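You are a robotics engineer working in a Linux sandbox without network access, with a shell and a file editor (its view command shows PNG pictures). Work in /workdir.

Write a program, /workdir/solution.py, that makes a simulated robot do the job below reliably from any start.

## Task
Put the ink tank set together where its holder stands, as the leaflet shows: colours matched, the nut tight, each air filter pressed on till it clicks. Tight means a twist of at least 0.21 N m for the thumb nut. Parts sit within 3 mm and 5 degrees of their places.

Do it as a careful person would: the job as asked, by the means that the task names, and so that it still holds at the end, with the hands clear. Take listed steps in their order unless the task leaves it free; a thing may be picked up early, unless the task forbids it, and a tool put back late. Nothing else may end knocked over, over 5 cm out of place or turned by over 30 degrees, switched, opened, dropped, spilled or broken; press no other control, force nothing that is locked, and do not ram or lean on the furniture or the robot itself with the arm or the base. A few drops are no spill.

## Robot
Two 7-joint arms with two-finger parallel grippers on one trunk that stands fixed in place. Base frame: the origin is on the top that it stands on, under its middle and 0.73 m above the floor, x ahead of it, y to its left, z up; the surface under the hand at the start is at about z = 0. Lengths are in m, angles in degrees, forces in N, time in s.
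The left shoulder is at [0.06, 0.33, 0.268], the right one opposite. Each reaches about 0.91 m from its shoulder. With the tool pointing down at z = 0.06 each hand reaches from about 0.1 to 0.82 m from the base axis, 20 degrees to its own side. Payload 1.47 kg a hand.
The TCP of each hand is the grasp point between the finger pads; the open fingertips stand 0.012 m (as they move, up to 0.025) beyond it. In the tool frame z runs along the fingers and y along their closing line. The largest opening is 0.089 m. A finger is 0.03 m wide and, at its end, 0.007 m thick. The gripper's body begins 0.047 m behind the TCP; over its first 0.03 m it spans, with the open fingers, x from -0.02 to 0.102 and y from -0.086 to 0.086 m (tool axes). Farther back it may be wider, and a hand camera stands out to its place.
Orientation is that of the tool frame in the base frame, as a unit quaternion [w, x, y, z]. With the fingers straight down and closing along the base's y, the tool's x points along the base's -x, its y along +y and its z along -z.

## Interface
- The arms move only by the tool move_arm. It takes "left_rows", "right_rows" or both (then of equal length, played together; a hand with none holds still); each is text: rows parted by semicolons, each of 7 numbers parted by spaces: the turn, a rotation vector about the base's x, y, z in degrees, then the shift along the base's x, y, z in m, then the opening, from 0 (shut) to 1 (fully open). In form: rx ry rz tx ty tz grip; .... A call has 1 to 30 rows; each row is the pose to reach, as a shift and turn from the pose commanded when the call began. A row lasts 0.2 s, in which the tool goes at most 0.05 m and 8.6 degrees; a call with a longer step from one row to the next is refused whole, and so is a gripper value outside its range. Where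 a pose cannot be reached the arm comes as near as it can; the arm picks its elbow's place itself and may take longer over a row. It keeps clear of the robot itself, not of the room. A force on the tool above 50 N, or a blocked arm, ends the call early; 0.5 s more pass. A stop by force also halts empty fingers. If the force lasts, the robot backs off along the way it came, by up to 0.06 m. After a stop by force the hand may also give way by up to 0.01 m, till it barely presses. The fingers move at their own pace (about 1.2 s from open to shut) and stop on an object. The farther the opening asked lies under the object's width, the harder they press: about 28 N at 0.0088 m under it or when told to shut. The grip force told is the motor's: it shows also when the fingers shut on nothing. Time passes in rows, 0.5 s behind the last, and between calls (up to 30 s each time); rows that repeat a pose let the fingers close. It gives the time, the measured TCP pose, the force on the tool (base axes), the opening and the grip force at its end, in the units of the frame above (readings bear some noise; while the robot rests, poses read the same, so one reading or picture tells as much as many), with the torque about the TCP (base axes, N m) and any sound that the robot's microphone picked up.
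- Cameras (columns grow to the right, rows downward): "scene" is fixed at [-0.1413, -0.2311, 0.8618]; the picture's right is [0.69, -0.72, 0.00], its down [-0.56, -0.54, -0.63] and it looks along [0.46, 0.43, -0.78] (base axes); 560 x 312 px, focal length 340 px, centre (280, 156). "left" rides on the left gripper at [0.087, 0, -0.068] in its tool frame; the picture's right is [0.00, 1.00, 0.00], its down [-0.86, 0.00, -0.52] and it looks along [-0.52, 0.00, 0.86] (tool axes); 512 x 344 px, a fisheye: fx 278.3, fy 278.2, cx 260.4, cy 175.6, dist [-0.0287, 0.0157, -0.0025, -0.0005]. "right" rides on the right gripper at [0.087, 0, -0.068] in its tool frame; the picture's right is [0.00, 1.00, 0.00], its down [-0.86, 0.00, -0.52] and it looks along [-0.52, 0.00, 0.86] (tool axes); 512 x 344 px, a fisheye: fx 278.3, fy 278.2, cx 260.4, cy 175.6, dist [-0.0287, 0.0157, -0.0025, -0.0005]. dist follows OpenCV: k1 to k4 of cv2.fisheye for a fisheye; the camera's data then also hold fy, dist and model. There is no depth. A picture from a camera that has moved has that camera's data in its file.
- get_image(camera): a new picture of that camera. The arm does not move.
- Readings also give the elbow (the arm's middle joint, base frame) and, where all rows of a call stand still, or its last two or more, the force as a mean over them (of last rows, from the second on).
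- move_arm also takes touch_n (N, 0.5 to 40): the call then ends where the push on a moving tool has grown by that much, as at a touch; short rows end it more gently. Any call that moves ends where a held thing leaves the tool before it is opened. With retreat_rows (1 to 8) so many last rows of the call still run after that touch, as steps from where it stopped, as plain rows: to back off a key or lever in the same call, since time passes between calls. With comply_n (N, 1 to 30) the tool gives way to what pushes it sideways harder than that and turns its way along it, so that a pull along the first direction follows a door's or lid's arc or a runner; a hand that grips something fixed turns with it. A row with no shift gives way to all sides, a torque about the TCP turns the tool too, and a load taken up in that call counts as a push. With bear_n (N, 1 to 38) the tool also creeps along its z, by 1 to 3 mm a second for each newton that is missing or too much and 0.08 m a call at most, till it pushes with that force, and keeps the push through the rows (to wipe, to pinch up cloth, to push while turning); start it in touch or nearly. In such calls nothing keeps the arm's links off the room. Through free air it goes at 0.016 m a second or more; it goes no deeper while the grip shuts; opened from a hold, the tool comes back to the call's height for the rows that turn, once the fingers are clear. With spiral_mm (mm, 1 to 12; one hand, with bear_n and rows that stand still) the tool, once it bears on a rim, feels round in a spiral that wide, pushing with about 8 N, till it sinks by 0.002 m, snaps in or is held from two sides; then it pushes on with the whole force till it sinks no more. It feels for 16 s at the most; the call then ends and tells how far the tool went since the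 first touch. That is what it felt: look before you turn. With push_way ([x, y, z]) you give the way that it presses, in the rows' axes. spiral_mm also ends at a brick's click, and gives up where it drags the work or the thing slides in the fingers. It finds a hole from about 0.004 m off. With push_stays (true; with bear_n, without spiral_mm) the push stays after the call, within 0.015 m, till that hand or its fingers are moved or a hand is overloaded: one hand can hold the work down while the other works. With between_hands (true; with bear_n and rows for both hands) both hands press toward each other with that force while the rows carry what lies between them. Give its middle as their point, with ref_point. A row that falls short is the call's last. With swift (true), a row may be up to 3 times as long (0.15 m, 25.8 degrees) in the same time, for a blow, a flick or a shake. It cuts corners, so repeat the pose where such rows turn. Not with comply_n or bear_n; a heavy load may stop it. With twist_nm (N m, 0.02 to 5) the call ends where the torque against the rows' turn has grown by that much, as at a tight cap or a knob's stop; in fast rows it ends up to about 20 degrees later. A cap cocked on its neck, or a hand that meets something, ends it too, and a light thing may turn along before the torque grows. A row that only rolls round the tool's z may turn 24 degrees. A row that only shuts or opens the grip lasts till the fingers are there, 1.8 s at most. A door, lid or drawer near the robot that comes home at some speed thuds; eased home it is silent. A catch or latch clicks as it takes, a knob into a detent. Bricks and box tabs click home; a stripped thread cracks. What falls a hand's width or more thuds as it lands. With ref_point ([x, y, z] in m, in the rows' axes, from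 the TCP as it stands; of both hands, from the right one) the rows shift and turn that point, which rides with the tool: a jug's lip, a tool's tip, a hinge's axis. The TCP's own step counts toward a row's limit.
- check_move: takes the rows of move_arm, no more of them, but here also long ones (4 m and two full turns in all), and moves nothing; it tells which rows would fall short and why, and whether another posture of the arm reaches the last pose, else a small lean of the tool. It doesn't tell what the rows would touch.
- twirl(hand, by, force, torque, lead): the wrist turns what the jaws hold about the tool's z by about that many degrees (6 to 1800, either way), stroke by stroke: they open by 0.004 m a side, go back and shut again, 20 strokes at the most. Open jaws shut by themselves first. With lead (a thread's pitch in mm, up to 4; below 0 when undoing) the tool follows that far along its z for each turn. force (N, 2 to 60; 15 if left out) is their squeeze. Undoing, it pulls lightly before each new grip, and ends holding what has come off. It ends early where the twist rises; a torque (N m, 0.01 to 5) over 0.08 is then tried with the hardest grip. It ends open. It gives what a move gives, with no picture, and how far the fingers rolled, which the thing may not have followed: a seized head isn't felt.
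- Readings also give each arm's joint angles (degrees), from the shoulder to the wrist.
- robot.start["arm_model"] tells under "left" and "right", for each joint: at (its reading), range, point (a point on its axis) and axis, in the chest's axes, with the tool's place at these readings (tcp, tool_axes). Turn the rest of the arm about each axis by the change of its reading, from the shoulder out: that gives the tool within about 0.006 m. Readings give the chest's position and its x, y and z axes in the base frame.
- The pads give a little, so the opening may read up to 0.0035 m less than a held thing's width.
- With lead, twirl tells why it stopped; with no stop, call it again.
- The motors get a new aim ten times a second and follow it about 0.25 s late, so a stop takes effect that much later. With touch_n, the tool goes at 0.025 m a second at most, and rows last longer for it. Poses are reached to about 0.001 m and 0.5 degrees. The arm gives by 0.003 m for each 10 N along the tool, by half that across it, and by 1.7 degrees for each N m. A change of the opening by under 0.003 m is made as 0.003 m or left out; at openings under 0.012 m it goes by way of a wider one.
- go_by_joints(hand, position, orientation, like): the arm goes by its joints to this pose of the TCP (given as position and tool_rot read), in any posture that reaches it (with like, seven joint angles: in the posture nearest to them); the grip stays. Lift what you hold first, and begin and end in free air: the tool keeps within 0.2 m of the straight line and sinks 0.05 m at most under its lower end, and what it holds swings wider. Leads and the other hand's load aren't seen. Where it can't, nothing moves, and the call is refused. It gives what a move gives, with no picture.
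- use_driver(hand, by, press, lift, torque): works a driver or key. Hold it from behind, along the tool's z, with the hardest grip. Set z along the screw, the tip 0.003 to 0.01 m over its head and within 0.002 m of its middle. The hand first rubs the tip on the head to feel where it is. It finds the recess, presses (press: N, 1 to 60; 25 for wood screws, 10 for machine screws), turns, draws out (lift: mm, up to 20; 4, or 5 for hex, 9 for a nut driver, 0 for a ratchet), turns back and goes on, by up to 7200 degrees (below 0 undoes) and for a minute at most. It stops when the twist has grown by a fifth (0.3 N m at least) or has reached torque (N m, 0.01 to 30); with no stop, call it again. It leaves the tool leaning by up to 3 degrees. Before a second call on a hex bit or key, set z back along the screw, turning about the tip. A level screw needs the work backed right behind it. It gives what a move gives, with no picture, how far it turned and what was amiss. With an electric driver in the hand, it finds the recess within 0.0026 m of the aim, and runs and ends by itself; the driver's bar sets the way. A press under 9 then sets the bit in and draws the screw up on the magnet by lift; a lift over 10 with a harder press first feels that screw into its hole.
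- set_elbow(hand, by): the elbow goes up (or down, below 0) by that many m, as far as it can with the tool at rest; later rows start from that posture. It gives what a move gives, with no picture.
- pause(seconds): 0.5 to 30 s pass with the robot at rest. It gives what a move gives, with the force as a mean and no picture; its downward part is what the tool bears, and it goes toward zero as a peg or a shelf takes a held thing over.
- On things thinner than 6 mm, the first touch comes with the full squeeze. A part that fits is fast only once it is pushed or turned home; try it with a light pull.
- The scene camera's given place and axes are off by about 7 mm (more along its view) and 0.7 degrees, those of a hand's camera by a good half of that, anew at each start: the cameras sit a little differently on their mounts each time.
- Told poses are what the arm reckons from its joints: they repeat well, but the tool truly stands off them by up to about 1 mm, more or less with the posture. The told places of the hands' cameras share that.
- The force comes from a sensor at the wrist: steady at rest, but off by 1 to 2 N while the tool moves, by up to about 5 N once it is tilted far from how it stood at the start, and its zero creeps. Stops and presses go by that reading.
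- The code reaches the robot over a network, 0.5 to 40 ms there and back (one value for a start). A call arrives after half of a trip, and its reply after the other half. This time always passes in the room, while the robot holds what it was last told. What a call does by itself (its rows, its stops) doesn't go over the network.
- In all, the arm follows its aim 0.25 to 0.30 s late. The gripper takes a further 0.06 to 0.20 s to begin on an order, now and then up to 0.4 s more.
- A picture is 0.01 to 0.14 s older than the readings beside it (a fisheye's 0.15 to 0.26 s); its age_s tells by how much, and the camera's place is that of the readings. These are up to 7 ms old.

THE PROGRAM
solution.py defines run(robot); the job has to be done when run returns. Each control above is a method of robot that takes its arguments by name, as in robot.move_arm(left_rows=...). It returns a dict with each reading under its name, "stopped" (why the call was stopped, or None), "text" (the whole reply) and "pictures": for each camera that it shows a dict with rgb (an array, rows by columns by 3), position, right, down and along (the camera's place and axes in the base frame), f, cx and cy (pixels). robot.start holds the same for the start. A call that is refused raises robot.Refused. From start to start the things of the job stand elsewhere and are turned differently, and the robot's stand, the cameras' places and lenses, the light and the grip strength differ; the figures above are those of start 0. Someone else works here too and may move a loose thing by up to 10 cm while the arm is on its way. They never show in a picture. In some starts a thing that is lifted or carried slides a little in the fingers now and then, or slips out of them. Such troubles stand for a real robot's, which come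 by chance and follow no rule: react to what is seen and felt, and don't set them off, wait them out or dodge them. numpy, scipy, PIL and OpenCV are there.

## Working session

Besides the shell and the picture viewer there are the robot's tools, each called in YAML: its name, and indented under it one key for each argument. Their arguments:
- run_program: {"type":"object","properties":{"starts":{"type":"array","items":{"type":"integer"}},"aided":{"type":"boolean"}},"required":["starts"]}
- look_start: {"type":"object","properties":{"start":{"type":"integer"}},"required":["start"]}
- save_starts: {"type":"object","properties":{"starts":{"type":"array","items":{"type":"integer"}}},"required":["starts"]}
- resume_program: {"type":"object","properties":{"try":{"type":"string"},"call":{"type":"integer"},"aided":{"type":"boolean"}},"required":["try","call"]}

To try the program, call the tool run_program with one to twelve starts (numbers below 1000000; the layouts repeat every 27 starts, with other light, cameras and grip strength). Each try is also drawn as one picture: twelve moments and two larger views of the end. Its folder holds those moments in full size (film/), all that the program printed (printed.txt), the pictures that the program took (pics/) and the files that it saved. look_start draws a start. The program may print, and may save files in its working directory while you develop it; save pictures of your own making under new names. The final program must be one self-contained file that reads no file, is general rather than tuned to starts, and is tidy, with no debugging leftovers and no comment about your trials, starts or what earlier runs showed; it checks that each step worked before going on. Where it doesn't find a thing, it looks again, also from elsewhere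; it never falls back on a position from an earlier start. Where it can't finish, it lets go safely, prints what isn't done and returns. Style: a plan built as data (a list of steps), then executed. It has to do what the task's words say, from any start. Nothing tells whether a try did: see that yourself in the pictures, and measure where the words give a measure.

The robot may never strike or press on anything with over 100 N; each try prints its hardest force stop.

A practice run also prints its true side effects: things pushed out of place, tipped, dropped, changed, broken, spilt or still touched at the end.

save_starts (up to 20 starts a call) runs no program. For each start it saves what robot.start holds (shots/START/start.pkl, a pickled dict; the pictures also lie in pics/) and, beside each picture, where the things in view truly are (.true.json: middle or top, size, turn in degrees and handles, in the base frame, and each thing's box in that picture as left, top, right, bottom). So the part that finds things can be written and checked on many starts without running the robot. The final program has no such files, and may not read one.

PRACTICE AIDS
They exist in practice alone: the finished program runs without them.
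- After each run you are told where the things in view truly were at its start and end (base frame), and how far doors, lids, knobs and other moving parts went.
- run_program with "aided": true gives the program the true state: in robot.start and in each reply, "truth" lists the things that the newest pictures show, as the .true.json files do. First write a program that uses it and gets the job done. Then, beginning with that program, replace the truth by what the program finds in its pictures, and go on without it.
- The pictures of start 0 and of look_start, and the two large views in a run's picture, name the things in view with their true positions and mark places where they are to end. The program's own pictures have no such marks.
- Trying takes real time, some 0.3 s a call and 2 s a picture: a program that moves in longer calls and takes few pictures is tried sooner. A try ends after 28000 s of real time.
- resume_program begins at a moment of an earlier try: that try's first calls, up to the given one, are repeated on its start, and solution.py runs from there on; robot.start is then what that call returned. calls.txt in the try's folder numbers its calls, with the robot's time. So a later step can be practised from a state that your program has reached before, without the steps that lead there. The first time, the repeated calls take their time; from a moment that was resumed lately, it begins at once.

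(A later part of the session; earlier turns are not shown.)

View /tmp/m0.png

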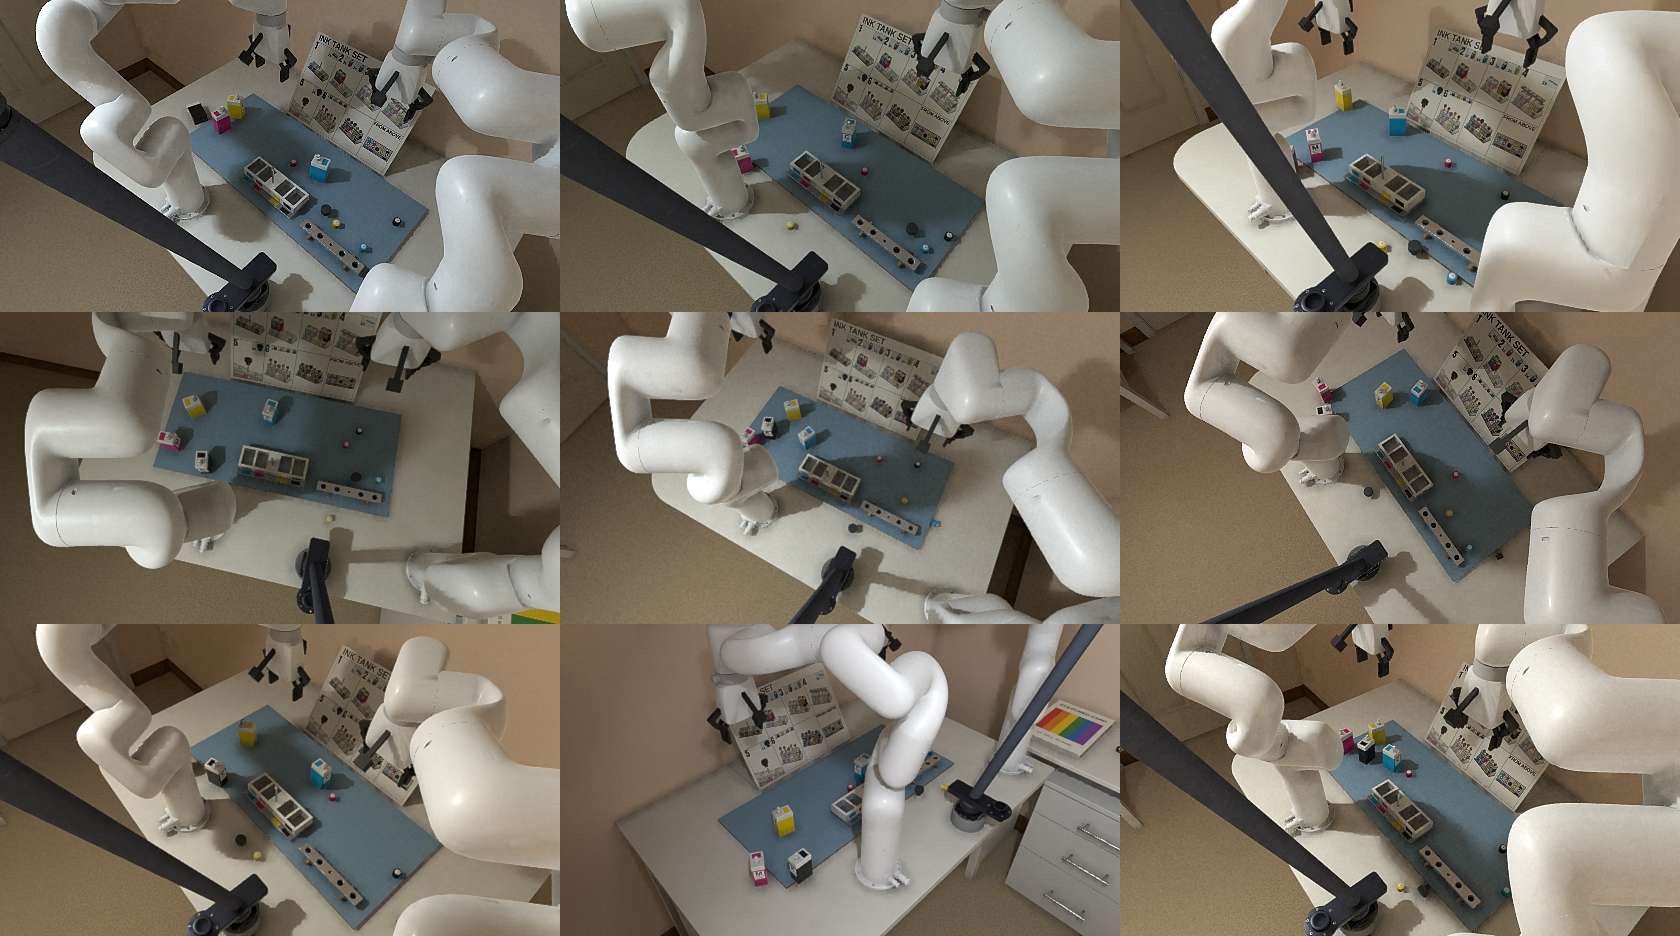

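```bash
mkdir -p /workdir/dev; cd /workdir; cat > dev/base.py <<'EOF'
import numpy as np, math
from scipy.spatial.transform import Rotation as Rot

def quat_R(q):
    return Rot.from_quat([q[1], q[2], q[3], q[0]]).as_matrix()
def R_quat(R):
    x, y, z, w = Rot.from_matrix(R).as_quat()
    return [w, x, y, z]
DOWN = np.array([[-1., 0, 0], [0, 1, 0], [0, 0, -1]])
def Rz(a): return Rot.from_euler('z', a, degrees=True).as_matrix()
def Ry(a): return Rot.from_euler('y', a, degrees=True).as_matrix()
def Rx(a): return Rot.from_euler('x', a, degrees=True).as_matrix()

class Arm:
    def __init__(s, robot, hand):
        s.r, s.h = robot, hand
        s.last = robot.start
        s.p = np.array(robot.start[hand + '_position'], float)
        s.R = quat_R(robot.start[hand + '_tool_rot'])
        s.g = min(1, robot.start[hand + '_opening'] / 0.0888)
    def go(s, p=None, R=None, g=None, step=0.045, astep=8, hold=0, **kw):
        p = s.p if p is None else np.array(p, float)
        R = s.R if R is None else R
        g = s.g if g is None else g
        rv = Rot.from_matrix(R @ s.R.T).as_rotvec(degrees=True)
        d = p - s.p
        n = max(1, math.ceil(np.linalg.norm(d) / step), math.ceil(np.linalg.norm(rv) / astep))
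        if n + hold > 30:
            s.go(s.p + d / 2, Rot.from_rotvec(rv / 2, degrees=True).as_matrix() @ s.R, g, step, astep, **kw)
            return s.go(p, R, g, step, astep, hold, **kw)
        fr = [(i + 1) / n for i in range(n)] + [1] * hold
        rows = ';'.join(' '.join('%.5f' % v for v in [*(rv * f), *(d * f), g]) for f in fr)
        o = s.r.move_arm(**{s.h + '_rows': rows}, **kw)
        s.last = o
        s.p, s.R, s.g = p, R, g
        mp = np.array(o[s.h + '_position']); mR = quat_R(o[s.h + '_tool_rot'])
        if o['stopped'] or np.linalg.norm(mp - p) > 0.003:
            print('  !', s.h, 'stopped', o['stopped'], 'want', p.round(4), 'got', mp)
            s.p, s.R = mp, mR
        return o
EOF
cat > dev/e1.py <<'EOF'
def run(robot):
    L, Rr = Arm(robot, 'left'), Arm(robot, 'right')
    o = Rr.go([0.45, -0.1, 0.3], DOWN)
    print(o['text']); print(o.keys(), o['pictures'].keys())
    tilt = Ry(-25) @ DOWN
    for y in (0.33, 0.22):
        for (x, z) in ((0.56, 0.25), (0.51, 0.16)):
            L.go([x, y, z], tilt)
            o = robot.get_image(camera='left')
    print(o['text']); print(o.keys(), o['pictures'].keys())
    L.go([0.4, 0.4, 0.3], DOWN)
    for y in (0.12, 0.02):
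        for (x, z) in ((0.56, 0.25), (0.51, 0.16)):
            Rr.go([x, y, z], tilt)
            robot.get_image(camera='right')
    Rr.go([0.45, 0.1, 0.25], DOWN)
    for p, R in (([0.27, 0.175, 0.17], DOWN), ([0.27, 0.175, 0.15], Ry(31) @ DOWN), ([0.25, 0.175, 0.14], Ry(-10) @ DOWN),([0.24, -0.065, 0.2], DOWN),([0.24, -0.065, 0.08], DOWN), ([0.24, -0.065, 0.08], Ry(31) @ DOWN),([0.3, -0.0, 0.06], DOWN),([0.39, 0.107, 0.15], DOWN)):
        Rr.go(Rr.p * [1, 1, 0] + [0, 0, max(Rr.p[2], p[2])])
        Rr.go([p[0], p[1], Rr.p[2]], R)
        Rr.go(p, R)
        robot.get_image(camera='right')
    Rr.go([0.39, 0.0, 0.25])
EOF
cat dev/base.py dev/e1.py > solution.py
```

```text
(no output)
```

run_program:
  starts: [0]
  aided: true

```text
start 0: the program ran to its end; ended at 48 s after 52 calls; force stops 0; side effects: none; picture: runs/003_start0/film.png
truly, at the start (base frame, m): cyan ink tank middle [0.392, 0.107, 0.059], turned -162.0 degrees; magenta ink tank middle [0.319, 0.479, 0.059], turned 83.0 degrees; yellow ink tank middle [0.398, 0.495, 0.059], turned 32.0 degrees; black ink tank middle [0.305, 0.611, 0.017], turned 105.0 degrees; clamp bar middle [0.232, -0.065, 0.026], turned -90.0 degrees; cyan air filter middle [0.29, -0.129, 0.02], turned 146.0 degrees; magenta air filter middle [0.373, 0.196, 0.02], turned -94.0 degrees; yellow air filter middle [0.296, -0.035, 0.02], turned -148.0 degrees; black air filter middle [0.419, -0.152, 0.02], turned 17.0 degrees; thumb nut middle [0.305, 0.01, 0.023], turned -180.0 degrees; leaflet middle [0.635, 0.175, 0.133], turned -90.0 degrees; blue project board middle [0.355, 0.175, 0.011], turned -90.0 degrees; tank holder middle [0.262, 0.175, 0.064], turned -90.0 degrees
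truly, at the end (base frame, m): cyan ink tank middle [0.392, 0.107, 0.059], turned -162.0 degrees; magenta ink tank middle [0.319, 0.479, 0.059], turned 83.0 degrees; yellow ink tank middle [0.398, 0.495, 0.059], turned 32.0 degrees; black ink tank middle [0.305, 0.611, 0.017], turned 105.0 degrees; clamp bar middle [0.232, -0.065, 0.026], turned -90.0 degrees; cyan air filter middle [0.29, -0.129, 0.02], turned 146.0 degrees; magenta air filter middle [0.373, 0.196, 0.02], turned -94.0 degrees; yellow air filter middle [0.296, -0.035, 0.02], turned -148.0 degrees; black air filter middle [0.419, -0.152, 0.02], turned 17.0 degrees; thumb nut middle [0.305, 0.01, 0.023], turned -180.0 degrees; blue project board middle [0.355, 0.175, 0.011], turned -90.0 degrees; tank holder middle [0.262, 0.175, 0.064], turned -90.0 degrees; leaflet middle [0.635, 0.175, 0.133], turned -90.0 degrees
clock: 1.9
left_position: [0.4223, 0.3358, 0.2778]
left_tool_rot: [0.0, -0.001, 1.0, -0.001]
left_ft_force: [-0.2, -0.1, 0.1]
left_wrist_torque: [0.02, -0.02, 0.0]
left_opening: 0.0888
left_grip_force: 0.1
left_joint angles: [61.5, -37.9, -48.8, 129.1, -28.0, 79.4, -154.8]
left_elbow: [0.0219, 0.483, 0.5199]
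right_position: [0.4504, -0.0999, 0.3005]
right_tool_rot: [0.0, 0.0, 1.0, 0.0]
right_ft_force: [-0.2, 0.0, 0.0]
right_wrist_torque: [0.0, -0.03, 0.02]
right_opening: 0.0888
right_grip_force: 0.0
right_joint angles: [10.1, -5.4, 19.4, 110.6, 1.8, 74.4, -151.0]
right_elbow: [0.0781, -0.309, 0.5638]
right joints allow a turn about the tool's z of: [330.0, -20.0]
chest position: [-0.0, 0.0001, 0.2679]
chest axes: [[1.0, 0.0, 0.0], [0.0, 1.0, 0.0], [0.0, 0.0, 1.0]]
dict_keys(['stopped', 'text', 'clock', 'left_position', 'left_tool_rot', 'left_ft_force', 'left_wrist_torque', 'left_opening', 'left_grip_force', 'left_joint angles', 'left_elbow', 'right_position', 'right_tool_rot', 'right_ft_force', 'right_wrist_torque', 'right_opening', 'right_grip_force', 'right_joint angles', 'right_elbow', "right joints allow a turn about the tool's z of", 'chest position', 'chest axes', 'truth', 'pictures']) dict_keys([])
taken
dict_keys(['stopped', 'text', 'taken', 'truth', 'pictures']) dict_keys(['left'])
```

```bash
cd /workdir/runs/003_start0; ls . pics film; head -20 calls.txt; python3 -c "
from PIL import Image
import glob
fs=sorted(glob.glob('pics/*.png'))
fs=[f for f in fs if not '000_' in f]
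print(fs)
for k in range(4):
    W=Image.new('RGB',(1024*2,688*2))
    for i,f in enumerate(fs[k*4:k*4+4]):
        W.paste(Image.open(f).rotate(180).resize((1024,688),Image.LANCZOS),(1024*(i%2),688*(i//2)))
    W.save(f'/tmp/m{k}.png')
"
```

```text
.:
calls.txt
film
film.png
pics
printed.txt
solution.py

film:
00_0s.png
01_5s.png
02_12s.png
03_12s.png
04_18s.png
05_24s.png
06_30s.png
07_36s.png
08_41s.png
09_41s.png
10_48s.png
11_48s.png

pics:
000_left.json
000_left.png
000_right.json
000_right.png
000_scene.json
000_scene.png
003_left.json
003_left.png
006_left.json
006_left.png
008_left.json
008_left.png
010_left.json
010_left.png
014_right.json
014_right.png
016_right.json
016_right.png
018_right.json
018_right.png
020_right.json
020_right.png
026_right.json
026_right.png
031_right.json
031_right.png
036_right.json
036_right.png
040_right.json
040_right.png
045_right.json
045_right.png
049_right.json
049_right.png
054_right.json
054_right.png
058_right.json
058_right.png
1 1.9 s move_arm
2 3.2 s move_arm
3 3.2 s get_image
4 5.1 s move_arm
5 5.1 s get_image
6 6.4 s move_arm
7 6.4 s get_image
8 7.5 s move_arm
9 7.6 s get_image
10 9.3 s move_arm
11 11.8 s move_arm
12 11.8 s get_image
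13 13.0 s move_arm
14 13.0 s get_image
15 15.3 s move_arm
16 15.3 s get_image
17 16.5 s move_arm
18 16.5 s get_image
19 17.9 s move_arm
20 18.6 s move_arm
['pics/003_left.png', 'pics/006_left.png', 'pics/008_left.png', 'pics/010_left.png', 'pics/014_right.png', 'pics/016_right.png', 'pics/018_right.png', 'pics/020_right.png', 'pics/026_right.png', 'pics/031_right.png', 'pics/036_right.png', 'pics/040_right.png', 'pics/045_right.png', 'pics/049_right.png', 'pics/054_right.png', 'pics/058_right.png']
```

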